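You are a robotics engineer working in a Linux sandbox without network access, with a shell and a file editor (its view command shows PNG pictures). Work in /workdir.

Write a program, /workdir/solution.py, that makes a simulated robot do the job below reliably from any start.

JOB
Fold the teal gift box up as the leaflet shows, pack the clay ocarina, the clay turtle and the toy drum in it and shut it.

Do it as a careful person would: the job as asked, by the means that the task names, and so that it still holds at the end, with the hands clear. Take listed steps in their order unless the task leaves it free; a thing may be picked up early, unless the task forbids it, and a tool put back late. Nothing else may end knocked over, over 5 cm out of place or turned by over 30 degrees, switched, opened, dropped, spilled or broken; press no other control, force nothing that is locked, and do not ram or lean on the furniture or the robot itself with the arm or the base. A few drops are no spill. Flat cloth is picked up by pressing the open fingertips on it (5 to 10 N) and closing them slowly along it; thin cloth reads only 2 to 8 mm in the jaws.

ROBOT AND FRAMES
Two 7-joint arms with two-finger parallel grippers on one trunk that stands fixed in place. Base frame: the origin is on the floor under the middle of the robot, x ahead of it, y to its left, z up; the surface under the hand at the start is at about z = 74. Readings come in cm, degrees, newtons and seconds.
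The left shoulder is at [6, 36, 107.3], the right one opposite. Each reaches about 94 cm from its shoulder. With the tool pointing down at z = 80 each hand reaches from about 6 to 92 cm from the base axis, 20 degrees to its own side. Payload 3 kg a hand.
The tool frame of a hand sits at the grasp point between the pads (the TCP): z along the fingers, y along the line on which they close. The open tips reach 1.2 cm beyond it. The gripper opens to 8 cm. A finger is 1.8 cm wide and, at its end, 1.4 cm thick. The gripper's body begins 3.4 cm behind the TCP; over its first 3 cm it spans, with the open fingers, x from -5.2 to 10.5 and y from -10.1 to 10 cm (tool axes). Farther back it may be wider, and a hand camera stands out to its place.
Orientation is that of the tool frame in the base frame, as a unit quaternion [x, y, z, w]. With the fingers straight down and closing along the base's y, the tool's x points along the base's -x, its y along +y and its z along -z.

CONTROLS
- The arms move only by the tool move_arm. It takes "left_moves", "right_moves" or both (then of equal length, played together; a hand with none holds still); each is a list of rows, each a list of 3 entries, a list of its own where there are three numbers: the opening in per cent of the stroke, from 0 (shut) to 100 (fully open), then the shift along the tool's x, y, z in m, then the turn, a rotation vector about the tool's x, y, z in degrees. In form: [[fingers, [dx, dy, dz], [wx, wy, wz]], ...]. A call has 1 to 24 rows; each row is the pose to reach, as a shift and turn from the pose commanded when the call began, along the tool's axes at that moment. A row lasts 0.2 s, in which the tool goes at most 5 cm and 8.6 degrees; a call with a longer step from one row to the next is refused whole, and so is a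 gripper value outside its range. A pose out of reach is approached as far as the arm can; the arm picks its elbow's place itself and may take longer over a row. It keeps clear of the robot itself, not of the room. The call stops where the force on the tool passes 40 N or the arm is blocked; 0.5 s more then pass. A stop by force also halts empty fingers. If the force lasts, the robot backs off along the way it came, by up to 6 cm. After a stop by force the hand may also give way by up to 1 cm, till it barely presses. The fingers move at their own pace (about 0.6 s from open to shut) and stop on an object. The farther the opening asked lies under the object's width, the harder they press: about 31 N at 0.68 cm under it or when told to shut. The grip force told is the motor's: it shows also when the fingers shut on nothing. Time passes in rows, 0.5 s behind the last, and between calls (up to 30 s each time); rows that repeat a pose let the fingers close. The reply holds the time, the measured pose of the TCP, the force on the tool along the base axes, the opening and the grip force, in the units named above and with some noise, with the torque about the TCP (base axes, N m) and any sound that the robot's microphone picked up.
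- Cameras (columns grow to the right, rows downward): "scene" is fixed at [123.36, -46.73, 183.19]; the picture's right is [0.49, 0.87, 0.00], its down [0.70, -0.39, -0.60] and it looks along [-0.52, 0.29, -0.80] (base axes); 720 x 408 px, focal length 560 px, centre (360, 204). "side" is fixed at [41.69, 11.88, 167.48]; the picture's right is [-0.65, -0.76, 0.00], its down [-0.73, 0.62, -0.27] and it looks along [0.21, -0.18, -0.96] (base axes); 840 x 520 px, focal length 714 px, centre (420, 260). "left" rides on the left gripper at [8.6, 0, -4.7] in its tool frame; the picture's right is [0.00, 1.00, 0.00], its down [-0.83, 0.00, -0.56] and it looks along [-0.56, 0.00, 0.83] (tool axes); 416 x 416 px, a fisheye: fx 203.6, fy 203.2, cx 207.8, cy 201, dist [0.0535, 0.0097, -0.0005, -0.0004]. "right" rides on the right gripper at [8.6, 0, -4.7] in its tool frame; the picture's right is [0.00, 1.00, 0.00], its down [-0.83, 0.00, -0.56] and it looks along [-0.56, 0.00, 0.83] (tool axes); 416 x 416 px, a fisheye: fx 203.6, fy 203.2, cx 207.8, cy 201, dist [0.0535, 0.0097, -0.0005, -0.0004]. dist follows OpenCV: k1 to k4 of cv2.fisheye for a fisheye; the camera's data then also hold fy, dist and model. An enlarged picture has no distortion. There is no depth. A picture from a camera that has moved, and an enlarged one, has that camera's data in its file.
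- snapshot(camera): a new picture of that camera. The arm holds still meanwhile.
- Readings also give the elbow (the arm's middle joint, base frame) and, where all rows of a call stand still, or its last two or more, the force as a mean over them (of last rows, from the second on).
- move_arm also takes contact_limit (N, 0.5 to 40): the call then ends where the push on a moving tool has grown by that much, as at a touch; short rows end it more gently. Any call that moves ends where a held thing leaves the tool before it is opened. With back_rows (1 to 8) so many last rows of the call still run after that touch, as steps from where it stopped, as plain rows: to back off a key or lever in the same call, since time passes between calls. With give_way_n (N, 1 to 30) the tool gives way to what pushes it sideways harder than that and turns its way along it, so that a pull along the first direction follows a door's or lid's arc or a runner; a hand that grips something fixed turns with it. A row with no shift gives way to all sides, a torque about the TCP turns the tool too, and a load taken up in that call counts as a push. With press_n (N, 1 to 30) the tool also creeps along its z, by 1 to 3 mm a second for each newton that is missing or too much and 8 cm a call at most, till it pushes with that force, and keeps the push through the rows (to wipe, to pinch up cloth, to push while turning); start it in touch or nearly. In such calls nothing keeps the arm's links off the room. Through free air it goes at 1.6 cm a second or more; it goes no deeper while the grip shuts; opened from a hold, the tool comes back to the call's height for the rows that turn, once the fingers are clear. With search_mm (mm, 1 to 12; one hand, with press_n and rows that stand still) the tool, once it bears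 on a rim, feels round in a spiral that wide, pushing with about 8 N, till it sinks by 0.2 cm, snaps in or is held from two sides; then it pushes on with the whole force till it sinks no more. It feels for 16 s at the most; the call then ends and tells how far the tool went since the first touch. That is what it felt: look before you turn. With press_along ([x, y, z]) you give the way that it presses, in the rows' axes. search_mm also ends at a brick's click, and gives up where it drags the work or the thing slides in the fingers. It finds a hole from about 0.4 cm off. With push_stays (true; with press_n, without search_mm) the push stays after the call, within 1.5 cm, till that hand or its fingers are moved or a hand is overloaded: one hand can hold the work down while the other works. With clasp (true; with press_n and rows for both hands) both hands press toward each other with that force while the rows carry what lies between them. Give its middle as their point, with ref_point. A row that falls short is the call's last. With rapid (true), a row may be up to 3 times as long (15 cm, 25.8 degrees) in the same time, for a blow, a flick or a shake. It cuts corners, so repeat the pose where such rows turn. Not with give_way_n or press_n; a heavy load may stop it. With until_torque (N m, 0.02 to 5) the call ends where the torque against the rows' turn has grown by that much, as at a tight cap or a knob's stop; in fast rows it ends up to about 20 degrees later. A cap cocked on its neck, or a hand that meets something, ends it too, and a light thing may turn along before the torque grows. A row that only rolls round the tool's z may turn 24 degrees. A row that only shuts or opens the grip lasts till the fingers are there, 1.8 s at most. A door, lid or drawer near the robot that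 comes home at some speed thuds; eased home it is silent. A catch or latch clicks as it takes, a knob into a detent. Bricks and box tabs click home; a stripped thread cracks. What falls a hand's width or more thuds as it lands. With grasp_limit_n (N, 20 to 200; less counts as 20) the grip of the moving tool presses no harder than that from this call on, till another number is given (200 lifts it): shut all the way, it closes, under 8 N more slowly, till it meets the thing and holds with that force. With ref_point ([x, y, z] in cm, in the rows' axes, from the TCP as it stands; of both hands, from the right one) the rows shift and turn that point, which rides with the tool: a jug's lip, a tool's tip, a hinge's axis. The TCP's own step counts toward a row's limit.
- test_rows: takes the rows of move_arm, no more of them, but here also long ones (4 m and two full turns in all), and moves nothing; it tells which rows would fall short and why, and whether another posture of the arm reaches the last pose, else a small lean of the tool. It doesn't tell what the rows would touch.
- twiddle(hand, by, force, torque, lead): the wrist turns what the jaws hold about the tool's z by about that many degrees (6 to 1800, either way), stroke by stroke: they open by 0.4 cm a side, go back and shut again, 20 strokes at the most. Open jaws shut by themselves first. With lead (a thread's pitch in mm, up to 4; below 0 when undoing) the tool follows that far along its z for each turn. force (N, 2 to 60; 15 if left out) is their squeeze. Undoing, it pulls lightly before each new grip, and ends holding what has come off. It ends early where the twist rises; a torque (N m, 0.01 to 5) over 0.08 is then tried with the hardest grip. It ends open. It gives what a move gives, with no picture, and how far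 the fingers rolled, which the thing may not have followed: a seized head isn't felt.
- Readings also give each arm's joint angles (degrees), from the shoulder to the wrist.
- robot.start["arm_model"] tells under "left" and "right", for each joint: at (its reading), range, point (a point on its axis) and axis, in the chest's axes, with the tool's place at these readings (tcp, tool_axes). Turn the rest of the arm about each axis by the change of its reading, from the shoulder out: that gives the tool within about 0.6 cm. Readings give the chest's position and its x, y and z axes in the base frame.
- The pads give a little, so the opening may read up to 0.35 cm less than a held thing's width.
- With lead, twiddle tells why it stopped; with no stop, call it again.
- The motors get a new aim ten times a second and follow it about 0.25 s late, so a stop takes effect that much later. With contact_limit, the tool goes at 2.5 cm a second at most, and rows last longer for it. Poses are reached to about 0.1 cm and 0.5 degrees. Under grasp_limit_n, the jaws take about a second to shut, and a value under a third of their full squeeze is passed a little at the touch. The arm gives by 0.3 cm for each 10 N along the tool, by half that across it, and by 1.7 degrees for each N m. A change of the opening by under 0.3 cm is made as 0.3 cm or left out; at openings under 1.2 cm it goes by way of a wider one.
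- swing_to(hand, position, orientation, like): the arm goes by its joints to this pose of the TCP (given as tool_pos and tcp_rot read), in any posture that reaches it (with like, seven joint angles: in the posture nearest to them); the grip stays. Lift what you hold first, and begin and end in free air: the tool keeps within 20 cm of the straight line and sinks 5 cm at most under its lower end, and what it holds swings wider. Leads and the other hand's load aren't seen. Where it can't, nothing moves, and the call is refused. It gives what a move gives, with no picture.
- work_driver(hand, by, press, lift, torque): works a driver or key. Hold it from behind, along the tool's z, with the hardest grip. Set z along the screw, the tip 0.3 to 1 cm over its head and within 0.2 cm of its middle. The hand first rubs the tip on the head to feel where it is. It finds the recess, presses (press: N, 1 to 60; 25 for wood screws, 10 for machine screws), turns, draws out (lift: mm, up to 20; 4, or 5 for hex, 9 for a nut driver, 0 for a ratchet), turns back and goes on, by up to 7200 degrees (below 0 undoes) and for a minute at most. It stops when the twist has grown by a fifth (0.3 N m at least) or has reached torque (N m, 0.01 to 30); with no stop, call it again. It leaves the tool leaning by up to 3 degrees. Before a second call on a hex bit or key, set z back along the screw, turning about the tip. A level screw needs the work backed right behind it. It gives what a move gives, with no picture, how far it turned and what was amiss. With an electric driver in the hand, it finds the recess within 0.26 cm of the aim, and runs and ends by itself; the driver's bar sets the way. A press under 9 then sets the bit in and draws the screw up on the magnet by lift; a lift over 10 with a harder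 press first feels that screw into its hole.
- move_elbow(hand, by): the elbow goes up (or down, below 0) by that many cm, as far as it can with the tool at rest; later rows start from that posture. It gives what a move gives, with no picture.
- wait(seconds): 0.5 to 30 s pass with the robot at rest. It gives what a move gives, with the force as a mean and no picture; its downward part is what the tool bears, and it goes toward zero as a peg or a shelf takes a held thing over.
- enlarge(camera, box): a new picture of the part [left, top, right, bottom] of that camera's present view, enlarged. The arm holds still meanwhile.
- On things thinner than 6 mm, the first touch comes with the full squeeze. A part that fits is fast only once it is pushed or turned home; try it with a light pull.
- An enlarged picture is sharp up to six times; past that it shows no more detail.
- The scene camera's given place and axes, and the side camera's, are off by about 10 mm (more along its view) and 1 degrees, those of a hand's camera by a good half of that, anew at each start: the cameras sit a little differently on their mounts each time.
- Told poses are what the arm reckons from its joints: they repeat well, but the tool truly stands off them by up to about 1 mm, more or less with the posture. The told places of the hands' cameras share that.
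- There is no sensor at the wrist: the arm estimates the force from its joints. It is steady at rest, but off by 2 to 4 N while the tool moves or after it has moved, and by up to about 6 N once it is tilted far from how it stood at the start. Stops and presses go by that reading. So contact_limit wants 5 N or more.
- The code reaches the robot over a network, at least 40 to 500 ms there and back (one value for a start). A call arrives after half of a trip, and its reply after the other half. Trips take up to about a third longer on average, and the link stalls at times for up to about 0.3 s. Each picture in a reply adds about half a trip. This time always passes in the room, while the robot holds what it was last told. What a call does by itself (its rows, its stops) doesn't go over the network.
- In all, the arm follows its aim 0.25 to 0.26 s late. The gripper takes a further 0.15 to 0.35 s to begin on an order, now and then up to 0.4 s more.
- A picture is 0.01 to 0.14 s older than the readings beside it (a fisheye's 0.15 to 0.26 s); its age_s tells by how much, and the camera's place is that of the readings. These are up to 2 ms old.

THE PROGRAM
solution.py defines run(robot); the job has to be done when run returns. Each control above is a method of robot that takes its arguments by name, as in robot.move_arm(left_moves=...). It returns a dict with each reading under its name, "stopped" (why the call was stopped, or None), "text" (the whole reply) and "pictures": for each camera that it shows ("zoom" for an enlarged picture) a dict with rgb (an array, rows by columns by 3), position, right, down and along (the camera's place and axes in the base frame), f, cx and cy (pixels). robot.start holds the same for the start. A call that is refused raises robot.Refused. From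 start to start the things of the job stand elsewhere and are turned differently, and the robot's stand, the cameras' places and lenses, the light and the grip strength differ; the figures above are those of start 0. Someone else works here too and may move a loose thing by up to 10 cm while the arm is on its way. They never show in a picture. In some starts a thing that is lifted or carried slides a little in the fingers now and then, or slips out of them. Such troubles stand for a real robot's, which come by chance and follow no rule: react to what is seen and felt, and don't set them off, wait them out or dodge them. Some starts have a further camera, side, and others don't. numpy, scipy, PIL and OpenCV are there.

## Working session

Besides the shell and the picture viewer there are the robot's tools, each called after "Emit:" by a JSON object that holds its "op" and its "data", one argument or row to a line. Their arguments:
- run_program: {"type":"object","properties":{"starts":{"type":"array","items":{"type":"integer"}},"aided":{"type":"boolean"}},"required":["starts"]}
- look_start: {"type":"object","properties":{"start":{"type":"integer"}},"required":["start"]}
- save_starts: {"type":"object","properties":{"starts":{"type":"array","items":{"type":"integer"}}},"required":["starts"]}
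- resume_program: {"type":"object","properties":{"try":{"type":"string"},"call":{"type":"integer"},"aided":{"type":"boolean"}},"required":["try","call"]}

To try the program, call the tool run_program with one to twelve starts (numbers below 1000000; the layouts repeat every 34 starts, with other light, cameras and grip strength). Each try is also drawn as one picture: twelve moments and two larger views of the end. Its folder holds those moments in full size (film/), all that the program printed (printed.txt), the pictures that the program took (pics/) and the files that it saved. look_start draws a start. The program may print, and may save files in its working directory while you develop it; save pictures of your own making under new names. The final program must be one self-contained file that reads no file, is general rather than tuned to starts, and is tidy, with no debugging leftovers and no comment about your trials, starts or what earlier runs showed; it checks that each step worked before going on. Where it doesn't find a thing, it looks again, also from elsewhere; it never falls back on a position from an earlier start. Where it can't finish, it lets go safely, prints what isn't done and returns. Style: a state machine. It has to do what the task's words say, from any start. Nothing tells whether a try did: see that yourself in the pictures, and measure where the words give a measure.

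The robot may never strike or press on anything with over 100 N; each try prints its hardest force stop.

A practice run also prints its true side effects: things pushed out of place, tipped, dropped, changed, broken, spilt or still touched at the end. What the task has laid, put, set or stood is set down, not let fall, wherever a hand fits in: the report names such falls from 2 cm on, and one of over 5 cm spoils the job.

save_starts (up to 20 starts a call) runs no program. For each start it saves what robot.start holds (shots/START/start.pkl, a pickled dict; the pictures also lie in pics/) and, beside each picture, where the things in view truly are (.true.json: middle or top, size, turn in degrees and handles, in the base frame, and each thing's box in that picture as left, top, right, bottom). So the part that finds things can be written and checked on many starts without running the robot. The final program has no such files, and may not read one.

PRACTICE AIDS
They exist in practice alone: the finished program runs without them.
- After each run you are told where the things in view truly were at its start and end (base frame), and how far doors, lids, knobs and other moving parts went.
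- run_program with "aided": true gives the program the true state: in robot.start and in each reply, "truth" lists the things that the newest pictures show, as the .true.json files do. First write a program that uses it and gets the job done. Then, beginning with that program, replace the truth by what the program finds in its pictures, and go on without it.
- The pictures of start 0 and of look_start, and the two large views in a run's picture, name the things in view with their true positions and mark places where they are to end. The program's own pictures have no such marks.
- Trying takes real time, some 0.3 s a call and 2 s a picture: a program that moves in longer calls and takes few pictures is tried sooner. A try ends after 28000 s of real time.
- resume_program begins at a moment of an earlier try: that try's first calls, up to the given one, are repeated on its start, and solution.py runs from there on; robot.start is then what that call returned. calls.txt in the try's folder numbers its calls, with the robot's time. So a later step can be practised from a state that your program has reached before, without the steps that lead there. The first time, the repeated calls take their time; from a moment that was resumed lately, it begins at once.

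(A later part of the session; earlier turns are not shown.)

```bash
cd /workdir && wc -l src/*.py && cat src/a_head.py src/b_arms.py
```

```text
   44 src/a_head.py
  197 src/b_arms.py
   93 src/c_box.py
  237 src/d_eyes.py
  162 src/e_plan.py
  435 src/f_steps.py
  328 src/g_job.py
 1496 total
"""Fold the teal gift box, pack three toys in it and shut it.

Lengths are in cm, angles in degrees. Box work is described in the box's own frame:
U across the box toward the robot's left, Y from the front wall toward the lid, Z up from the table.
"""
from collections import Counter, namedtuple

import cv2
import numpy as np
from scipy.ndimage import map_coordinates
from scipy.spatial.transform import Rotation

HANDS = ('left', 'right')
SIDE = {'left': 1, 'right': -1}
OTHER = {'left': 'right', 'right': 'left'}
TABLE = 74.0
LEAFLET_LEAN = 0.5      # the leaflet leans away to the left by at least this much for each cm of height


def vec(*values):
    return np.array(values, float)


def sind(angle):
    return np.sin(np.radians(angle))


def cosd(angle):
    return np.cos(np.radians(angle))


def unit(angle):
    return vec(cosd(angle), sind(angle))


def steps(start, end, size):
    """Values from just after start up to end, at most size apart."""
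    return np.linspace(start, end, int(np.ceil(abs(end - start) / size - 1e-6)) + 1)[1:]


class Failed(Exception):
    """A step did not go as planned; the state machine looks again and decides."""


# ---------------------------------------------------------------- arms

TIP = 1.25              # fingertips beyond the TCP
FINGER = 1.25           # from a finger's pad to its back
HALF_WIDTH = 0.9        # half a finger's width
GRASP_LEVEL = 0.45      # fingertips over the floor when they take a toy
WRIST = 21.0            # wrist above the TCP, along the tool
REACH = 78.0            # comfortable distance from shoulder to wrist
ELBOW_ROOM = 26.5       # nearer to the trunk than this, two hands get in each other's way
SHOULDER = {'left': vec(6, 36, 107.3), 'right': vec(6, -36, 107.3)}
MID_HEADING = {'left': 95.0, 'right': 230.0}    # middle of each wrist's travel
UPPER_ARM_ROLL = {'left': 15.0, 'right': 22.0}  # third joint, for an elbow that stands up and a little out
DOWN = np.diag([1.0, -1.0, -1.0])

Pose = namedtuple('Pose', 'place axes opening')


def attitude(head, lean, roll):
    """Upright axes turned to a heading, leaned toward it and rolled toward its left."""
    return Rotation.from_euler('ZXY', [head, -roll, lean], degrees=True).as_matrix()


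def hand_angles(hand, axes):
    """Heading (within the wrist's travel), lean and roll of a tool orientation."""
    head, roll, lean = Rotation.from_matrix(axes @ DOWN).as_euler('ZXY', degrees=True)
    return vec((head - MID_HEADING[hand] + 180) % 360 + MID_HEADING[hand] - 180, lean, -roll)


def stretch(hand, pose):
    """Distance from the shoulder to the wrist in that pose."""
    return np.linalg.norm(pose.place - WRIST * pose.axes[:, 2] - SHOULDER[hand])


def safe_drop(z):
    """How far the TCP may sink in one row from that height, so that a thing in its way is not struck hard."""
    return max(0.85, (z - TABLE - 8) / 2)


class Frame:
    """A frame on the table. With mirror set its first axis is flipped."""

    def __init__(self, x, y, yaw=0.0, mirror=False, z=TABLE):
        self.origin = vec(x, y, z)
        self.axes = attitude(yaw, 0, 0) @ np.diag([-1.0 if mirror else 1.0, 1.0, 1.0])

    def world(self, points):
        return self.origin + np.asarray(points, float) @ self.axes.T

    def local(self, points):
        return (np.asarray(points, float) - self.origin) @ self.axes

    def pose(self, point, head, lean=0.0, roll=0.0, opening=0.0, ahead=0.0, aside=0.0):
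        """The pose that puts one spot of the fingertips' plane at point.

        The camera side of the hand faces head. The spot lies ahead (toward head) and aside
        (toward head + 90) of the middle between the tips.
        """
        turn = self.axes @ attitude(head, lean, roll)
        x, z = turn[:, 0], -turn[:, 2]
        return Pose(self.world(point) - turn @ vec(ahead, aside, -TIP), np.c_[x, np.cross(z, x), z], opening)


class Arms:
    """Moves the hands through poses given in the base frame and keeps the latest readings."""

    def __init__(self, robot):
        self.robot = robot
        self.reply = robot.start
        self.aim = {hand: self.measured(hand) for hand in HANDS}
        self.stale = set()      # hands whose aim was last taken from a reading under load
        self.clicks = 0
        self.upset = False

    def measured(self, hand):
        axes = Rotation.from_quat(self.reply[hand + '_tcp_rot']).as_matrix()
        return Pose(vec(*self.reply[hand + '_tool_pos']), axes, min(8.0, self.opening(hand)))

    def opening(self, hand):
        return self.reply[hand + '_opening']

    def grips(self, hand):
        return self.opening(hand) > self.aim[hand].opening + 0.1 and self.reply[hand + '_grasp_force'] > 5

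    def holds_toy(self, hand):
        return self.grips(hand) and self.aim[hand].opening == 0 and self.opening(hand) > 2.5

    def force(self, hand):
        return vec(*self.reply[hand + '_contact_force'])

    def tips(self, hand):
        pose = self.measured(hand)
        return pose.place + TIP * pose.axes[:, 2]

    def shifted(self, hand, shift, opening=None):
        aim = self.aim[hand]
        return Pose(aim.place + shift, aim.axes, aim.opening if opening is None else opening)

    def raised(self, hand, by, opening=None):
        return self.shifted(hand, vec(0, 0, by), opening)

    def between(self, hand, start, end):
        return self._rows({hand: [end]}, 2, 15, {hand: start})[hand]

    def _rows(self, ways, step, turn, starts):
        """Cuts the ways into short rows, the same number for each hand."""
        rows = {hand: [] for hand in ways}
        last = dict(starts)
        for index in range(len(next(iter(ways.values())))):
            legs = {}
            for hand, way in ways.items():
                legs[hand] = [np.r_[pose.place, hand_angles(hand, pose.axes), pose.opening]
                              for pose in (last[hand], way[index])]
                last[hand] = way[index]
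            count = 1
            for a, b in legs.values():
                dh, dl, dr = np.abs(b - a)[3:6]
                angle = np.sqrt(dh ** 2 + dl ** 2 + dr ** 2 + 2 * dh * dl * sind(max(abs(a[5]), abs(b[5]))))
                count = max(count, int(np.ceil(max(np.linalg.norm((b - a)[:3]) / step, angle / turn) - 1e-6)))
            share = 0.0
            while share < 1 - 1e-6:
                share = min(1.0, share + 1 / count,
                            *[share + safe_drop(a[2] + (b[2] - a[2]) * share) / (a[2] - b[2])
                              for a, b in legs.values() if b[2] < a[2]])
                for hand, (a, b) in legs.items():
                    v = a + (b - a) * share
                    rows[hand].append(Pose(v[:3], attitude(*v[3:6]) @ DOWN, v[6]))
        return rows

    def _send(self, rows, options):
        """One call of move_arm; the aims follow what the robot then holds."""
        moves = {}
        for hand, poses in rows.items():
            place, axes, _ = self.aim[hand]
            moves[hand + '_moves'] = [
                [float(np.clip(pose.opening * 12.5, 0, 100)), ((pose.place - place) @ axes / 100).tolist(),
                 np.degrees(Rotation.from_matrix(axes.T @ pose.axes).as_rotvec()).tolist()] for pose in poses]
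        self.reply = self.robot.move_arm(**moves, **options)
        self.clicks += sum(line.count('click') for line in self.reply['text'].splitlines() if line.startswith('heard'))
        stop = self.reply['stopped'] or ''
        gentle = 'press_n' in options or 'as much' in stop or 'grasp_limit_n' in options and 'left the tool' in stop
        trouble = stop if stop and not gentle else None
        for hand, poses in rows.items():
            goal, now = poses[-1], self.measured(hand)
            short = hand + ' hand out of reach' in self.reply['text']
            off = np.linalg.norm(goal.place - now.place)
            turned = np.degrees(Rotation.from_matrix(goal.axes.T @ now.axes).magnitude())
            if stop or gentle or short:
                self.aim[hand] = Pose(now.place, goal.axes if gentle and turned < 1.7 else now.axes, goal.opening)
                self.stale.add(hand)
                if short and not stop and off > 0.7:
                    trouble = 'the %s hand fell short of its pose' % hand
                continue
            free = np.linalg.norm(goal.place - self.aim[hand].place) > 1 and np.linalg.norm(self.force(hand)) < 4.5
            if free and (hand in self.stale or off > 0.25 or turned > 0.9):
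                goal = Pose(now.place, now.axes if turned > 0.9 else goal.axes, goal.opening)
                self.stale.discard(hand)
            self.aim[hand] = goal
        if trouble:
            raise Failed(trouble)
        return bool(stop)

    def move(self, ways, step=4.5, turn=8.0, **options):
        """Plays equally long lists of poses together. Tells whether a touch ended the move."""
        rows = self._rows(ways, step, turn, self.aim)
        if len(next(iter(rows.values()))) <= 24:
            return self._send(rows, options)
        if self._send({hand: poses[:24] for hand, poses in rows.items()}, options):
            return True
        return self.move({hand: poses[24:] for hand, poses in rows.items()}, 4.9, 8.5, **options)

    def settle(self, hand):
        """Brings an elbow that has wandered back to its place: up, and a little outward of the other arm."""
        angles, aim = vec(*self.reply[hand + '_joint angles']), self.aim[hand]
        off = angles[2] - UPPER_ARM_ROLL[hand]
        if abs(off) > 12:
            angles[[0, 2, 4]] += off, -off, -angles[4]
            self.reply = self.robot.swing_to(hand=hand, position=aim.place.tolist(), like=angles.tolist(),
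                                             orientation=Rotation.from_matrix(aim.axes).as_quat().tolist())

    def go(self, hand, *poses, **options):
        return self.move({hand: poses}, **options)

    def touch(self, hand, goal, step=0.3):
        """Goes toward goal till the hand meets something."""
        return self.go(hand, goal, step=step, contact_limit=5)

    def press(self, hand, force, way=None, stay=False):
        """Presses straight down with that force, on the spot or along a way."""
        aim = self.aim[hand]
        self.go(hand, *way or [aim] * 4, press_n=force, push_stays=stay, press_along=(-aim.axes[2]).tolist())

    def grip(self, hand, pose, force):
        """Shuts the fingers in that pose and tells the width of what they hold."""
        self.go(hand, *[pose._replace(opening=0.0)] * 2, grasp_limit_n=force)
        return self.opening(hand)
```

```bash
cd /workdir && cat src/f_steps.py
```

```text
# ---------------------------------------------------------------- folding

def lifted(pose, by):
    return pose._replace(place=pose.place + vec(0, 0, by))


def over(pose, height):
    """That pose with the fingertips at this height over the table."""
    return lifted(pose, TABLE + height - pose.place[2] - TIP * pose.axes[2, 2])


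class Crease:
    """One spot on a crease, with a panel of that length lying flat beyond it."""

    def __init__(self, box, way, at, length, beside):
        self.box, self.way, self.at, self.length, self.beside = box, way, at, length, vec(*beside)

    def point(self, out, z):
        return vec(*self.beside + (self.at + out) * unit(self.way), z)

    def on_panel(self, angle, radius):
        """How far out and up the panel's outer face is at that fold and radius."""
        return radius * unit(angle) + SKIN * vec(sind(angle), 1 - cosd(angle))

    def finger_back(self, out, z, head, tilt=0.0, lean=0.0):
        """The back of the shut fingers faces the crease; the hand tilts away from it."""
        sense = sind(self.way - head)
        return self.box.pose(self.point(out, z), head, lean, sense * tilt, aside=-sense * FINGER)

    def finger_side(self, out, z, lean, ahead=HALF_WIDTH):
        """The side of the shut fingers faces the crease; the camera faces away from it."""
        return self.box.pose(self.point(out, z), self.way, lean, ahead=-ahead)


class Folder:
    """The hand movements that fold the box. Each takes the box as it was last seen."""

    def __init__(self, arms):
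        self.arms = arms

    def hold(self, hand, pose, force):
        """Comes down on the card and keeps it pressed to the table."""
        self.arms.go(hand, lifted(pose, 0.6))
        self.arms.touch(hand, lifted(pose, -0.9))
        self.arms.press(hand, force, stay=True)
        if abs(self.arms.measured(hand).place[2] - pose.place[2]) > 0.9:
            raise Failed('the %s hand found nothing to hold down' % hand)

    def take_wall(self, hand, pose, force=30):
        if not 0.12 < self.arms.grip(hand, pose, force) < 0.7:
            raise Failed('the %s hand did not get hold of the card' % hand)

    def lift_edge(self, hand, crease, head, force, top=48):
        """Feels for a flat panel's edge, bites into it with that force and raises it: it then stays off the table."""
        def finger(out, z=0.0, tilt=0.0):
            return crease.finger_back(out, level + z, head, tilt)

        def push():
            return (arms.force(hand) - free) @ out

        arms, edge, level = self.arms, crease.length, 0.03
        out = crease.box.axes @ vec(*unit(crease.way), 0)
        arms.go(hand, over(finger(edge + 0.9), arms.tips(hand)[2] - TABLE), finger(edge + 1.1, 1.5))
        if arms.touch(hand, finger(edge + 0.9, -0.3), step=0.25):
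            level = arms.tips(hand)[2] - TABLE
            if level > 0.3:
                raise Failed('something lies in the way of the %s hand' % hand)
        level = np.clip(level, -0.1, 0.08)
        arms.go(hand, finger(edge + 0.8))
        free = arms.force(hand)
        for _ in range(4):
            arms.touch(hand, finger(edge - 1.2), step=0.15)
            felt, bite = edge + (arms.measured(hand).place - finger(edge).place) @ out, 0.28
            arms.go(hand, finger(felt - bite))
            if push() > 3.3:
                break
        else:
            raise Failed('the %s hand did not feel the edge' % hand)
        while push() < force and bite < 0.6:
            bite += 0.12
            arms.go(hand, finger(felt - bite))
        crease.at += felt - edge
        arms.go(hand, *[finger(*crease.on_panel(a, edge - bite), np.interp(a, (10, 50), (0, 15))) for a in steps(0, top, 3)])
        arms.go(hand, finger(edge + 1, 2.15, 10), step=1)

    def push_over(self, hand, crease, finger, top, force=0):
        """Gets under a raised panel and folds it to that angle, or till it resists with that force.

        finger(out, z, angle) gives the poses.
        """
        def at(angle):
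            radius = crease.length - np.interp(angle, (15, 50, 90, 130), (0.25, 0.8, 1.2, 1.0))
            return finger(*crease.on_panel(angle, radius) - (0, np.interp(angle, (15, 50, 75), (0.6, 0.4, 0))), angle)

        easy = top - 25 if force else top
        self.arms.go(hand, finger(crease.length + 1, 2.2, 15), finger(crease.length + 0.8, 0.5, 15), at(15))
        self.arms.go(hand, *map(at, steps(15, easy, 5.5)))
        if force:
            self.arms.go(hand, *map(at, steps(easy, top, 1.8)), contact_limit=force)
        self.arms.go(hand, *map(at, steps(easy, 0.45 * top, 10)))

    def drag(self, box, goal):
        """Moves the flat blank to a new stand under the fingertips, which slip by about a fifth of the way."""
        arms = self.arms
        stands = [Box(*box.stand + share * (goal - box.stand)) for share in np.linspace(-0.12, 1.12, 5)]
        ways = {hand: [stand.pose((10.2 * SIDE[hand], 0, 0.45), outward(hand), 8, 0, 6) for stand in stands]
                for hand in HANDS}
        if max(stretch(hand, pose) for hand in HANDS for pose in ways[hand]) > REACH + 1.5:
            way = [stand.pose((0, 0, 0.45), outward('right'), 8, 0, 6) for stand in stands]
            ways = {'right': way}
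            self.stand_aside('left')
        arms.move({hand: [over(way[0], 12), lifted(way[0], 0.6)] for hand, way in ways.items()})
        arms.move({hand: [lifted(way[0], -0.9)] for hand, way in ways.items()}, step=0.3, contact_limit=5)
        arms.move({hand: [arms.aim[hand]] * 5 for hand in ways}, press_n=9)
        arms.move({hand: [lifted(pose, arms.aim[hand].place[2] - pose.place[2]) for pose in way[1:]]
                   for hand, way in ways.items()}, step=0.6, turn=2, press_n=9)
        arms.move({hand: [arms.raised(hand, 3)] for hand in ways}, step=1)

    def slide(self, box, goal):
        """Moves the box to a new stand by a side wall, if one is up."""
        arms = self.arms

        def way(hand):
            slant = 90 - box.folds[hand + ' side']
            return [stand.pose((SIDE[hand] * (SIDE_AT + 3 * sind(slant)), 0, 3.1), 90, 0, -SIDE[hand] * slant)
                    for stand in (box, *sweep(box, goal))]

        hands = [hand for hand in HANDS if box.folds[hand + ' side'] > 55]
        if not hands:
            self.drag(box, goal)
            return
        hand = min(hands, key=lambda hand: max(stretch(hand, pose) for pose in way(hand)))
        start, *rest = way(hand)
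        self.stand_aside(OTHER[hand])
        arms.go(hand, over(start, 16)._replace(opening=3.5), start._replace(opening=3.5))
        self.take_wall(hand, start)
        arms.go(hand, *rest, step=0.8, turn=2)
        arms.go(hand, *[rest[-1]._replace(opening=3.0)] * 2)

    def stand_aside(self, hand):
        self.arms.go(hand, Frame(0, 0).pose((48, 36 * SIDE[hand], 35), 180 - 90 * SIDE[hand], opening=8))

    def fold_side(self, box, hand):
        """Folds a side far past upright, since it springs back, while the other hand holds the base."""
        other, crease = OTHER[hand], Crease(box, outward(hand), SIDE_AT, WALL, (0, 0))
        holding = box.pose((3.8 * SIDE[other], 0, 0.45), outward(other), 10, 0, 4)
        flat = box.folds[hand + ' side'] < 14
        ready = crease.finger_back(WALL + 2, 12, 90) if flat else crease.finger_side(WALL + 1, 12, 9)
        self.arms.move({hand: [ready], other: [over(holding, 12)]})
        self.hold(other, holding, 24)
        if flat:
            self.lift_edge(hand, crease, 90, 8, 52)
        self.push_over(hand, crease, lambda out, z, _: crease.finger_side(out, z, 9), 162, 27)
        self.arms.go(hand, self.arms.raised(hand, 4))

    def square_sides(self, box):
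        """Pushes sides that have sunk upright again, from both hands at once."""
        creases = {hand: Crease(box, outward(hand), SIDE_AT, WALL, (0, 2)) for hand in HANDS}

        def way(*points, **options):
            self.arms.move({hand: [crease.finger_side(out, z, 10) for out, z in points]
                            for hand, crease in creases.items()}, **options)

        way((6, 13), (6, 1.5))
        way((3.5, 1.5), (0.9, 3.6), step=0.5)
        way((-0.3, 3.8), step=0.15, contact_limit=10)
        way((1.5, 3.8), (2, 13), step=1.5)

    def fold_ears(self, box, hand, ends):
        """One open hand sweeps a side's ears in, its inner finger backing the wall; the other holds the far side."""
        arms, s, other = self.arms, SIDE[hand], OTHER[hand]

        def holding(slant, opening=0.0):
            return box.pose((-s * (SIDE_AT + 2.6 * sind(slant)), 0, SKIN + 2.6 * cosd(slant)), 90, 0, s * slant, opening)

        def spanning(end, inner, outer):
            inner, outer = vec(*inner) * (s, end), vec(*outer) * (s, end)
            head = np.degrees(np.arctan2(*(outer - inner)[::-1] * end)) - 90 * s
            return box.pose((*(inner + outer) / 2, 2.6), head, 8 * cosd(outward(hand) - head),
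                            8 * sind(outward(hand) - head), np.linalg.norm(outer - inner) - 1.3)

        arms.move({hand: [box.pose((14 * s, 0, 13), outward(hand), 12, 0, 6.5)], other: [over(holding(8, 5), 12)]})
        arms.go(other, holding(8, 5))
        self.take_wall(other, holding(8))
        arms.go(other, lifted(holding(20), -0.1), turn=4)
        for end in ends:
            way = [spanning(end, *fingers) for fingers in (
                ((5.9, 3), (12.2, 9.3)), ((6.65, 3), (9.3, 10.3)), ((6.65, 2.5), (7, 10.6)), ((6.65, 2), (5, 10)),
                ((6.4, 0.5), (4.4, 8.2)), ((6, -2), (4.4, 5.6)), ((6, -3.5), (5.2, 4.2)), ((6, -4.5), (6, 3.4)))]
            arms.go(hand, lifted(way[0], 6), way[0])
            arms.go(hand, *way[1:], way[-1], step=0.9, turn=4)
            arms.go(hand, *way[-2:2:-1], lifted(way[3], 6), step=1.5)
        arms.go(hand, box.pose((15 * s, 0, 14), outward(hand), 12, 0, 6.5))
        arms.go(other, holding(8), *[holding(8, 4)] * 3, turn=4)

    def hold_lid_flat(self, box, hand):
        pose = box.pose((2.8 * SIDE[hand], 16.5, 0.65), 90, 6, -12 * SIDE[hand])
        self.arms.go(hand, over(pose, 14))
        self.hold(hand, pose, 22)

    def curl_front(self, box):
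        """Stands the inner wall up, to have a handle for the front wall."""
        hand, other = roles(box)
        head, crease = outward(hand), Crease(box, 270, 12.45, INNER_EDGE - 12.45, (0, 0))

        def at(angle):
            """The finger rises with the edge: a downward drag would fold the inner wall before the wall top."""
            out, z = crease.on_panel(angle, crease.length)
            lag = np.interp(angle, (10, 25, 60, 100), (0.8, 0.6, 0.2, 0.6))
            return crease.finger_back(out, z - lag, head, np.interp(angle, (10, 45, 100), (10, 17, 15)))

        self.hold_lid_flat(box, other)
        self.arms.go(hand, crease.finger_back(crease.length + 1, 14, head))
        if box.folds['wall top'] + box.folds['inner wall'] < 14:
            self.lift_edge(hand, crease, head, 4.5, 52)
        self.arms.go(hand, *[crease.finger_back(crease.length + 0.8, z, head, 10) for z in (2.2, 0.3)], at(10))
        self.arms.go(hand, *map(at, steps(10, 100, 4)))
        self.arms.go(hand, *map(at, steps(100, 45, 10)))

    def raise_front(self, box):
        """Grips the inner wall and carries the front wall up by it."""
        arms, (hand, other) = self.arms, roles(box)

        def pose(y, z, opening, tilt=0.0):
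            return box.pose((0, y, z), outward(hand), 4, SIDE[hand] * tilt, opening)

        def carried(angle):
            tilt = np.interp(angle, (0, 30, 90), (0, 10, 15))
            y = -END_AT - WALL * cosd(angle) + np.interp(angle, (0, 20, 70, 90), (-0.33, 0, 0.18, 0))
            return pose(y + 2.25 * sind(tilt), SKIN + WALL * sind(angle) + 2.25 * cosd(tilt), 0, tilt)

        self.hold_lid_flat(box, other)
        arms.go(hand, pose(-13.9, 14, 8), pose(-13.9, 2.2, 8))
        arms.go(hand, *[pose(-12.6 - opening / 6, 2.4 - opening / 40, opening) for opening in steps(8, 1, 0.5)])
        self.take_wall(hand, carried(0))
        arms.go(hand, *map(carried, steps(0, 87, 3)))
        arms.go(hand, *[pose(-7 - opening / 2, 7.6, opening) for opening in steps(0, 8, 1)], pose(-11, 14, 8))

    def hold_ears(self, box, hand):
        """Draws both back ears in and down: that holds the tray, with its sides upright and all ears low."""
        arms = self.arms
        y = np.mean([box.local(box.face(side + ' back ear', (12.55 * s, 10.7)))[1] for side, s in SIDE.items()])
        pose = box.pose((0, y, 5), 90, 32, 0, 8)
        arms.go(hand, over(pose, 14), over(pose, 6.7))
        arms.touch(hand, over(pose, 4.5))
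        arms.press(hand, 14, [arms.raised(hand, 0, opening) for opening in np.repeat((7.3, 6.6, 5.8, 5), 4)])
        arms.press(hand, 16, stay=True)
        if arms.tips(hand)[2] < TABLE + 4.3:
            raise Failed('the %s hand slipped off the ears' % hand)

    def tuck_front(self, box):
        """Sweeps the inner wall over the ears and down into the tray, and fastens it there."""
        arms, (hand, other) = self.arms, roles(box)
        s = SIDE[hand]

        def leading(y, z, opening=4.6, tilt=0.0):
            """The back of the finger that faces the lid is there; the hand tilts toward the front."""
            return box.pose((3 * s, y, z), outward(hand), 2, -s * tilt, opening, aside=s * (opening / 2 + FINGER))

        if box.folds['wall top'] + box.folds['inner wall'] < 70:
            keys = (-14.5, 7.3), (-11, 7.6), (-9, 8), (-6, 7.9), (-3.5, 7), (-3, 5.8)
        else:
            keys = (-6, 7.2, 8, 25), (1, 7.6, 8, 25), (-2, 6.2, 4.8, 15)
        arms.go(hand, lifted(leading(*keys[0]), 7))
        self.hold_ears(box, other)
        arms.go(hand, leading(*keys[0]))
        arms.go(hand, *[leading(*key) for key in keys[1:]], step=0.6, turn=3)
        if not arms.go(hand, leading(-2.8, 4.5, 4.2), leading(-3.1, 1.25, 4.2), step=0.3, contact_limit=28):
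            self.seat_tabs(box)
        arms.go(hand, *[arms.aim[hand]._replace(opening=4.6)] * 3, leading(-3.3, 8), leading(-9, 12))
        arms.go(other, arms.raised(other, 3), step=1)

    def straddling(self, box, opening, tilt=0.0):
        hand = roles(box)[0]
        return box.pose((3 * SIDE[hand], -6.83, 1.25), outward(hand), 2, SIDE[hand] * tilt, opening)

    def seat_tabs(self, box):
        """Pinches the inner wall to the front wall, rocking it over the base, and presses its tabs home by the palm."""
        arms, hand = self.arms, roles(box)[0]
        arms.go(hand, *[self.straddling(box, opening) for opening in np.repeat((3.4, 2.6, 1.8), 3)], grasp_limit_n=40)
        arms.grip(hand, self.straddling(box, 0), 40)
        for _ in range(5):
            if arms.opening(hand) > 1.1:
                arms.go(hand, *[self.straddling(box, 0, tilt) for tilt in (3, 6, 6, 3, 0, -3, -3, 0, 0)], grasp_limit_n=40)
        if 0.7 < arms.opening(hand) <= 1.1:
            arms.go(hand, *[self.straddling(box, 1.6)] * 4)
            arms.touch(hand, lifted(self.straddling(box, 1.6), -1), step=0.15)
            arms.press(hand, 9)
            if not arms.clicks:
                arms.press(hand, 9, [arms.raised(hand, 0, 0.0)] * 8)
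            arms.press(hand, 18, [arms.raised(hand, 0, 2.0)] * 6)
            arms.go(hand, arms.raised(hand, 2))

    def reseat_tabs(self, box):
        hand, astride = roles(box)[0], self.straddling(box, 4.2)
        self.arms.go(hand, over(astride, 14), over(astride, 6))
        self.arms.go(hand, astride, step=0.5, contact_limit=10)
        self.seat_tabs(box)
        self.arms.go(hand, *[self.arms.raised(hand, 0, 4.2)] * 3, over(astride, 12))

    def lid_holder(self, box, hand, spot, angle, clear=0.0):
        """The pose that holds the lid at that spot (U, Y and the hand's lean) while it slopes by that angle."""
        s, (u, y, lean) = SIDE[hand], spot
        point = vec(END_AT, 0.3 + HALF_WIDTH * sind(lean)) + (y - END_AT) * unit(angle) + clear * unit(angle + 90)
        return box.pose((u * s, *point), outward(hand), lean, -s * min(angle, box.lid_slope(), 30), 4)

    def hold_lid(self, box, hand, spot):
        """Presses the lid, which may slope up, flat to the table."""
        way = [self.lid_holder(box, hand, spot, angle) for angle in steps(box.lid_slope() + 12, 5, 4)]
        self.arms.go(hand, over(way[0], 18), *way)
        self.hold(hand, self.lid_holder(box, hand, spot, 0, 0.15), 24)

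    def release_lid(self, box, hand, spot):
        top = box.lid_slope() + 8
        self.arms.go(hand, *[self.lid_holder(box, hand, spot, angle) for angle in steps(0, top, 3)],
                     self.lid_holder(box, hand, spot, top, 8))

    def hold_front(self, box, hand, lean):
        """Holds the tray down by one finger on the front wall's top."""
        pose = box.pose((6 * SIDE[hand], -7, WALL + 0.45), 270, lean, 0, 8, aside=-4.7 * SIDE[hand])
        self.arms.go(hand, over(pose, 16))
        self.hold(hand, pose, 15)

    def bend_flap(self, box):
        """Folds the flap just past upright: it has to stay springy to hold the lid shut."""
        (other, hand), spot = roles(box), (5.2, 17, 18)
        head, crease = outward(hand), Crease(box, 90, FLAP_AT - 0.1, FLAP, (4.4 * SIDE[hand], 0))
        ready = crease.finger_back(FLAP + 1.5, 4, head, 0, 3)
        beside = ready._replace(place=ready.place + 9 * SIDE[hand] * box.axes[:, 0])
        self.hold_lid(box, other, spot)
        self.arms.go(hand, over(beside, 14), beside, ready)
        if box.folds['flap'] < 14:
            self.lift_edge(hand, crease, head, 8)
        self.push_over(hand, crease, lambda out, z, angle: crease.finger_back(
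            out, z, head, np.interp(angle, (15, 50, 100), (8, 15, 10)), np.interp(angle, (30, 90), (0, 8))), 100)
        self.arms.go(hand, ready, beside, over(beside, 14))
        self.release_lid(box, other, spot)

    def raise_back(self, box):
        """Carries the back wall upright by the flap, lets the lid sink back and folds the flap over again."""
        arms, (other, hand) = self.arms, roles(box)
        s, back, lid = SIDE[hand], box.folds['back wall'], box.folds['lid']

        def carried(angle, bend, tilt, opening=0.0):
            point = vec(END_AT, SKIN) + WALL * unit(angle) + (LID - 0.05) * unit(angle + bend) + 1.5 * unit(90 + tilt)
            return box.pose((3 * s, *point + opening / 8 * unit(tilt)), outward(hand), 10, -s * tilt, opening)

        first = min(box.lid_slope(), 20)
        self.hold_front(box, other, 15)
        arms.go(hand, over(carried(back, lid, first, 8), 20), *[carried(back, lid, first, o) for o in steps(8.5, 1, 0.5)])
        self.take_wall(hand, carried(back, lid, first))
        arms.go(hand, *[carried(angle, np.clip(0.3 * angle, lid, 6), np.interp(angle, (back, 50), (first, 14)))
                        for angle in steps(back, 92, 2)])
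        arms.go(hand, *[carried(angle, 0, np.interp(angle, (30, 70), (40, 14))) for angle in steps(92, 30, 3)])
        arms.go(hand, *[carried(30, 0, tilt, opening) for tilt, opening in ((36, 2), (30, 4), (24, 6), (20, 7))])
        arms.go(hand, arms.raised(hand, 7))

    def fold_wing(self, box, hand):
        """Folds this hand's wing right over, so that it then stays upright."""
        crease, spot = Crease(box, outward(hand), WING_AT, WING, (0, 20.2)), (4.7, 19.6, 7)
        self.hold_lid(box, OTHER[hand], spot)
        self.arms.go(hand, crease.finger_side(WING + 4.5, 14, 9), crease.finger_side(WING + 2.5, 4, 9))
        if box.folds[hand + ' wing'] < 14:
            self.arms.go(hand, crease.finger_back(WING + 2.2, 4, 90))
            self.lift_edge(hand, crease, 90, 8)
        self.push_over(hand, crease, lambda out, z, _: crease.finger_side(out, z, 9), 175)
        self.arms.go(hand, self.arms.raised(hand, 4), box.pose((18 * SIDE[hand], 14, 16), outward(hand)))
        self.release_lid(box, OTHER[hand], spot)

    def shut(self, box):
        """Swings the lid over by its flap, bends the flap in against a backstop and pushes the lid home."""
        arms, (other, hand) = self.arms, roles(box)
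        s = SIDE[hand]

        def on_lid(back, lid, inset):
            return vec(END_AT, SKIN) + WALL * unit(back) + (LID - inset) * unit(back + lid) + SKIN * unit(back + lid - 90)

        def on_flap(back, lid, flap, out):
            return (on_lid(back, lid, 0) - SKIN * unit(back + lid - 90)
                    + out * unit(back + lid + flap) + SKIN * unit(back + lid + flap - 90))

        def pose(point, tilt, opening, aside):
            return box.pose((3 * s, *point), outward(hand), 8, s * tilt, opening, aside=s * aside)

        def pushing(back, lid, flap, tilt, opening):
            pad = back + lid + flap > 180 - tilt
            return pose(on_flap(back, lid, flap, 3.4 - FINGER * pad), tilt, opening, -opening / 2 - FINGER * (not pad))

        def tucking(back, lid, flap, inset, hover):
            point = on_flap(back, lid, flap, 2.2)
            span = point - on_lid(back, lid, inset) - hover * unit(back + lid - 90)
            return pose(point, np.degrees(np.arctan2(span[1], -span[0])), np.linalg.norm(span), -np.linalg.norm(span) / 2)

        def closing(back, lid, tilt, opening):
            return pose(on_lid(back, lid, 2.6), tilt, opening, opening / 2)

        def through(shape, *keys, **options):
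            way = []
            for a, b in zip(vec(*keys), vec(*keys[1:])):
                count = int(max(abs(sum(b[:2] - a[:2])) / 2.5, abs(b[2] - a[2]) / 5)) + 1
                way += [shape(*a + (b - a) * share) for share in steps(0, 1, 1 / count)]
            return arms.go(hand, *way, **options)

        def backstop(y, z, u=0.0, lean=33):
            return box.pose((s * u, y, z), 90, lean, 0, 8)

        back, lid, flap = (box.folds[name] for name in ('back wall', 'lid', 'flap'))
        first, last = (back, lid, flap, 10, 2), (89, 54, 57, -16, 3.6)
        if back + lid < 110:
            self.hold_front(box, other, 22)
            behind = pushing(*first)._replace(place=pushing(*first).place + 1.5 * box.axes[:, 1])
            arms.go(hand, lifted(behind, 8), behind, pushing(*first))
            keys = [(back + 6, lid + 5, flap + 8, 12, 2), (48, 16, 60, 15, 3), (70, 22, 62, 15, 3.6)]
            through(pushing, first, keys[0], *[key for key in keys[1:] if sum(key[:2]) > back + lid + 18],
                    (88, 30, 61, 10, 3.6))
            arms.go(other, arms.raised(other, 1), box.pose((-14 * s, -9, 9), 270, 22, 0, 8, aside=4.7 * s))
            through(pushing, (88, 30, 61, 10, 3.6), last)
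        else:
            arms.go(hand, lifted(pushing(*last), 12))
            arms.go(hand, pushing(*last), step=0.6)
        arms.go(other, box.pose((-26 * s, 2, 14), outward(other), opening=8), backstop(14, 12, -22, 10),
                backstop(12.5, 6), backstop(10, 4))
        arms.go(other, backstop(8.05, 4), step=0.4)
        through(tucking, (89, 54, 57, 0.8, 0.8), (89, 56, 70, 1.2, 0.7), (89, 58, 85, 1.8, 0.4), (89, 60, 107, 2.4, 0.2),
                (89, 68, 107, 2.6, 0))
        jammed = through(tucking, (89, 68, 107, 2.6, 0), (89, 77, 107, 2.6, 0), contact_limit=14)
        if not jammed:
            through(closing, (89, 77, -35, 3.1), (89, 78, -12, 4), (89, 80, 5, 4.6))
        arms.go(other, backstop(11, 4.2), backstop(14, 14, -20, 10))
        if jammed:
            raise Failed('the flap caught on the front wall')
        through(closing, (89, 80, 5, 4.6), (88.5, 86, 5, 4.6), (88.5, 92.5, 4, 4.6), step=0.2)
        arms.go(hand, arms.raised(hand, 1.5), step=0.4)
```

```bash
cd /workdir && cat src/g_job.py
```

```text
# ---------------------------------------------------------------- the job

WIDE, CLOSE = [53, 46, 363, 356], [128, 116, 288, 276]      # parts of a hand camera's picture
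SIDES = ['left side', 'right side']
EARS = [hand + end for hand in HANDS for end in (' back ear', ' front ear')]
FRONT = ['front wall', 'wall top', 'inner wall']
TRAY = dict.fromkeys(SIDES + EARS + FRONT, 90)
TOP = ['back wall', 'lid', 'flap', 'left wing', 'right wing']
OVERVIEWS = [{'left': ((62, 15, 30), 180, -34), 'right': ((59, -15, 30), 180, -34)},
             {'left': ((64, 8, 29), 0, 0), 'right': ((67, -24, 29), 0, 0)},
             {'left': ((70, 12, 30), 90, -10), 'right': ((70, -18, 30), 270, 10)}]


class Job:
    """The state machine. Each state acts, looks at the result and names the state that follows."""

    def __init__(self, robot):
        self.robot = robot
        self.arms = Arms(robot)
        self.folder = Folder(self.arms)
        self.mounts = {hand: np.zeros(6) for hand in HANDS}
        self.box = self.desk = None
        self.toys = {}
        self.loose = []         # creases that may have moved since the last look
        self.expected = {}      # where the step under way should leave them

    # -- looking

    def view(self, hand, part=WIDE):
        picture = self.robot.enlarge(camera=hand, box=part)['pictures']['zoom']
        view = View(hand, picture, self.arms.measured(hand).axes)
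        view.mount(self.mounts[hand])
        return view

    def rise(self):
        """Takes both hands up and a little apart, clear of the box."""
        arms = self.arms
        low = TABLE + 16 - min(arms.tips(hand)[2] for hand in HANDS)
        if low > 1:
            heights = {hand: np.clip(TABLE + 30 - arms.tips(hand)[2], 0, low) for hand in HANDS}
            arms.move({hand: [arms.shifted(hand, height * vec(0, 0.25 * SIDE[hand], 1))] for hand, height in heights.items()})

    def views_from(self, poses):
        self.rise()
        self.arms.move({hand: [pose] * 3 for hand, pose in poses.items()})
        for hand in HANDS:
            self.arms.settle(hand)
        return [self.view(hand) for hand in HANDS]

    def overview(self, index):
        return self.views_from({hand: Frame(0, 0).pose(*spot, opening=8) for hand, spot in OVERVIEWS[index].items()})

    def views_of_box(self):
        span = self.box.local(self.box.refolded(self.expected).edges())[:, 1]
        return self.views_from({hand: self.box.pose((15 * SIDE[hand], (span.min() + span.max()) / 2, 28),
                                                    outward(hand), opening=8) for hand in HANDS})

    def match(self, views):
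        """The box that explains these views best, starting from what was last seen and what was expected."""
        guesses = [self.box.refolded(self.expected), self.box][:2 if self.expected else 1]
        best = min((fit_box(views, guess, self.loose) for guess in guesses), key=lambda box: misfit(views, box))
        if misfit(views, best) > 0.06:
            found = [fit_box(views, box, self.loose) for guess in guesses for box in search_box(views, guess.folds)]
            best = min([best, *found], key=lambda box: misfit(views, box))
        return best

    def look(self):
        """Finds the box and the toys anew. A box that has moved far is looked at again from its new place."""
        for attempt in range(4):
            views = self.views_of_box() if attempt != 2 else self.overview(0)
            found = self.match(views)
            good = misfit(views, found) < 0.15
            moved = np.linalg.norm((found.origin - self.box.origin))
            if good:
                self.box, self.expected = found, {}
                self.see_toys(views)
                if moved < 5 and attempt != 2:
                    return
        raise Failed('the box is not to be made out')

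    def see_toys(self, views):
        """Notes where the toys are; one that these views don't show keeps its place."""
        seen = {name: find_toy(views, kind, self.desk, self.box) for name, kind in KINDS.items()}
        self.toys.update({name: toy for name, toy in seen.items() if toy})
        return [name for name, toy in seen.items() if toy]

    def folded(self, names, least):
        return all(self.box.folds[name] > least for name in names)

    # -- states

    def survey(self):
        """Finds the flat blank, and by it the true mounts of the cameras; then the table and the toys."""
        views = self.overview(0)
        found = search_box(views, {})
        if not found:
            found = search_box(self.overview(2), {})
        if not found:
            raise Failed('the blank is not in sight')
        self.box = min(found, key=lambda box: misfit(views, box))
        views += self.views_of_box() + self.overview(1)
        box, mounts = calibrate(views, self.box)
        if max(np.median(np.abs(view.gaps(box, view.skyline(box)))) for view in views) > 0.8:
            raise Failed('the views of the blank disagree')
        self.box, self.mounts, self.desk = box, mounts, Desk(views, box)
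        self.see_toys(views)
        return 'place'

    def site(self, phase, *later, always=False):
        """Slides the box if the phase can't well be done where it stands. Tells whether it did."""
        siting = Siting(self.box, self.desk, {name: toy for name, toy in self.toys.items() if name in self.unpacked()})
        trouble = siting.trouble(self.box.stand, phase) + lack(6, abs(self.box.stand[2] - siting.yaw))
        if trouble < 1.2 and not always:
            return False
        goal = siting.best(phase, later)
        if np.abs(goal - self.box.stand).max() < 1.5 or not always and siting.trouble(goal, phase) > trouble - 0.8:
            return False
        self.folder.slide(self.box, goal)
        self.box = Box(*goal, self.box.folds)
        self.look()
        return True

    def place(self):
        return 'place' if self.site('tray', 'lid', 'shut', always=True) and self.site('tray', 'lid', 'shut') else 'sides'

    def sides(self):
        self.loose = SIDES
        hands = [hand for hand in ('right', 'left') if not self.folded([hand + ' side'], 73)]
        if not hands:
            return 'ears'
        if not self.site('tray', 'lid', 'shut'):
            self.expected = {hands[0] + ' side': 82}
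            self.folder.fold_side(self.box, hands[0])
            self.look()
        return 'sides'

    def ears(self):
        self.loose = SIDES + EARS
        if not self.folded(SIDES, 62):
            self.expected = dict.fromkeys(SIDES, 76)
            self.folder.square_sides(self.box)
            self.look()
            return 'ears'
        for hand in ('right', 'left'):
            ends = {end: hand + name for end, name in ((1, ' back ear'), (-1, ' front ear'))
                    if not self.folded([hand + name], 62)}
            if ends:
                if not self.site('tray', 'lid', 'shut'):
                    self.expected = dict.fromkeys(ends.values(), 84)
                    self.folder.fold_ears(self.box, hand, ends)
                    self.look()
                return 'ears'
        return 'front wall'

    def front_wall(self):
        self.loose = SIDES + FRONT
        folds = self.box.folds
        if folds['front wall'] > 22:
            return 'inner wall'
        if self.site('tray', 'lid', 'shut'):
            return 'front wall'
        if folds['wall top'] + folds['inner wall'] < 30:
            self.expected = {'wall top': 32, 'inner wall': 13}
            self.folder.curl_front(self.box)
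        else:
            self.expected = {'front wall': 40}
            self.folder.raise_front(self.box)
        self.look()
        return 'front wall'

    def inner_wall(self):
        self.loose = SIDES + FRONT
        if self.folded(['front wall'], 80):
            return 'tabs'
        if not self.site('tray', 'lid', 'shut'):
            self.expected, self.arms.clicks = TRAY, 0
            self.folder.tuck_front(self.box)
            self.look()
        return 'inner wall'

    def tabs(self):
        """The wall may stand wedged though its tabs are not in their slots: only their click tells."""
        if not self.folded(['front wall'], 80):
            return 'inner wall'
        if self.arms.clicks:
            self.box = self.box.refolded(TRAY)
            return 'back wall'
        self.expected = {'front wall': 52, 'wall top': 54, 'inner wall': 55}
        self.folder.reseat_tabs(self.box)
        self.look()
        return 'tabs'

    def back_wall(self):
        self.loose = TOP
        if self.folded(['back wall'], 13) and self.folded(['flap'], 38):
            return 'wings'
        if self.site('lid', 'shut'):
            return 'back wall'
        if not self.folded(['flap'], 22):
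            self.expected = {'flap': 50}
            self.folder.bend_flap(self.box)
        else:
            self.expected = {'back wall': 23, 'lid': 8, 'flap': 46}
            self.folder.raise_back(self.box)
        self.look()
        return 'back wall'

    def wings(self):
        hands = [hand for hand in HANDS if not self.folded([hand + ' wing'], 86)]
        if not hands:
            return 'pack'
        if not self.site('lid', 'shut'):
            self.expected = {hands[0] + ' wing': 93}
            self.folder.fold_wing(self.box, hands[0])
            self.look()
        return 'wings'

    def unpacked(self):
        return [name for name in KINDS if name not in self.toys or not stowed(name, self.toys[name], self.box, 0.4)]

    def pack(self):
        if not self.unpacked():
            return 'shut'
        name = self.unpacked()[0]
        if name not in self.toys:
            if not any(name in self.see_toys(self.overview(index)) for index in range(len(OVERVIEWS))):
                raise Failed('the %s is not in sight' % name)
        else:
            self.lay_in(name, *self.pick_up(name))
            self.look()
        return 'pack'

    def surroundings(self, name):
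        others = {other: toy for other, toy in self.toys.items() if other != name}
        return others, np.vstack([self.desk.obstacles, self.box.edges(), toy_points(others)])

    def pick_up(self, name):
        """Goes to the toy, takes a last close look at it and grips it. Gives the hand and where it is to go."""
        arms = self.arms
        others, points = self.surroundings(name)
        slots = {hand: slot(name, hand, self.box, others, points) for hand in HANDS}
        ways = grasps(name, self.toys[name], points)
        hand = min(ways, key=lambda hand: ways[hand][0] + slots[hand][0])
        pose = ways[hand][1]
        self.folder.stand_aside(OTHER[hand])
        above = pose._replace(place=pose.place - 9 * pose.axes[:, 2])
        arms.go(hand, over(above, 20), above, above, above)
        planned = self.toys.pop(name)
        toy = find_toy([self.view(hand, CLOSE)], KINDS[name], self.desk, self.box)
        if toy:
            self.toys[name] = toy
        if not toy or np.linalg.norm(toy.place - planned.place) > 1.5:
            raise Failed('the %s is not where it was seen' % name)
        pose = pose._replace(place=pose.place + toy.place - planned.place)
        arms.go(hand, pose._replace(place=pose.place - 2.8 * pose.axes[:, 2]), step=2.5)
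        if arms.touch(hand, pose, step=0.5) and arms.aim[hand].place[2] > pose.place[2] + 0.7:
            raise Failed('the fingers met something beside the %s' % name)
        if arms.grip(hand, arms.aim[hand], 22) < 2.5:
            raise Failed('the %s was missed' % name)
        return hand, slots[hand][1]

    def lay_in(self, name, hand, goal):
        arms, width = self.arms, self.arms.opening(hand)
        _, points = self.surroundings(name)
        start, goal = arms.aim[hand], goal._replace(opening=0.0)
        for height in np.arange(7.5, 18, 1.5):
            way = [over(start, height), over(goal, height)]
            if all(clearance(pose._replace(opening=width), points, KINDS[name].radius) > 1
                   for pose in arms.between(hand, *way)):
                break
        del self.toys[name]
        arms.go(hand, *way, step=2.5, turn=7)
        arms.go(hand, lifted(goal, 1.5), step=1.5)
        if arms.opening(hand) < 2.5:
            raise Failed('the %s has slipped out' % name)
        arms.touch(hand, lifted(goal, -0.6), step=0.25)
        arms.go(hand, *[arms.aim[hand]._replace(opening=min(8.0, arms.opening(hand) + 0.9))] * 4)
        arms.go(hand, arms.raised(hand, 6), step=1.5)

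    def shut(self):
        if self.site('shut'):
            return 'shut'
        self.expected = {'back wall': 89, 'lid': 91, 'flap': 90}
        self.folder.shut(self.box)
        self.look()
        return 'done' if self.box.lid_slope() > 174 else 'shut'

    # -- running

    def let_go(self):
        """After a mishap: sets down what is carried, opens the fingers a little and lifts both hands clear."""
        arms = self.arms
        try:
            for hand in HANDS:
                if arms.holds_toy(hand):
                    arms.touch(hand, over(arms.aim[hand], GRASP_LEVEL), step=0.5)
            arms.move({hand: [arms.raised(hand, 0, min(8.0, arms.opening(hand) + 1)) if arms.grips(hand)
                              else arms.raised(hand, 2)] * 4 for hand in HANDS})
            self.rise()
        except (Failed, self.robot.Refused) as error:
            print('While letting go:', error)

    def run(self, state='survey'):
        visits = Counter()
        while state != 'done':
            visits[state] += 1
            if visits[state] > VISITS[state]:
                self.let_go()
                print('Not done:', ', '.join(list(VISITS)[list(VISITS).index(state):]))
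                return
            try:
                if self.arms.upset and self.desk:
                    self.look()
                self.arms.upset = False
                state = getattr(self, state.replace(' ', '_'))()
            except (Failed, self.robot.Refused) as error:
                print('Trouble with %s: %s' % (state, error))
                self.let_go()
                self.arms.upset = True
        print('The box is folded, packed and shut.')


VISITS = {'survey': 4, 'place': 4, 'sides': 9, 'ears': 8, 'front wall': 8, 'inner wall': 8, 'tabs': 6, 'back wall': 9,
          'wings': 7, 'pack': 14, 'shut': 5}


def run(robot):
    Job(robot).run()
```

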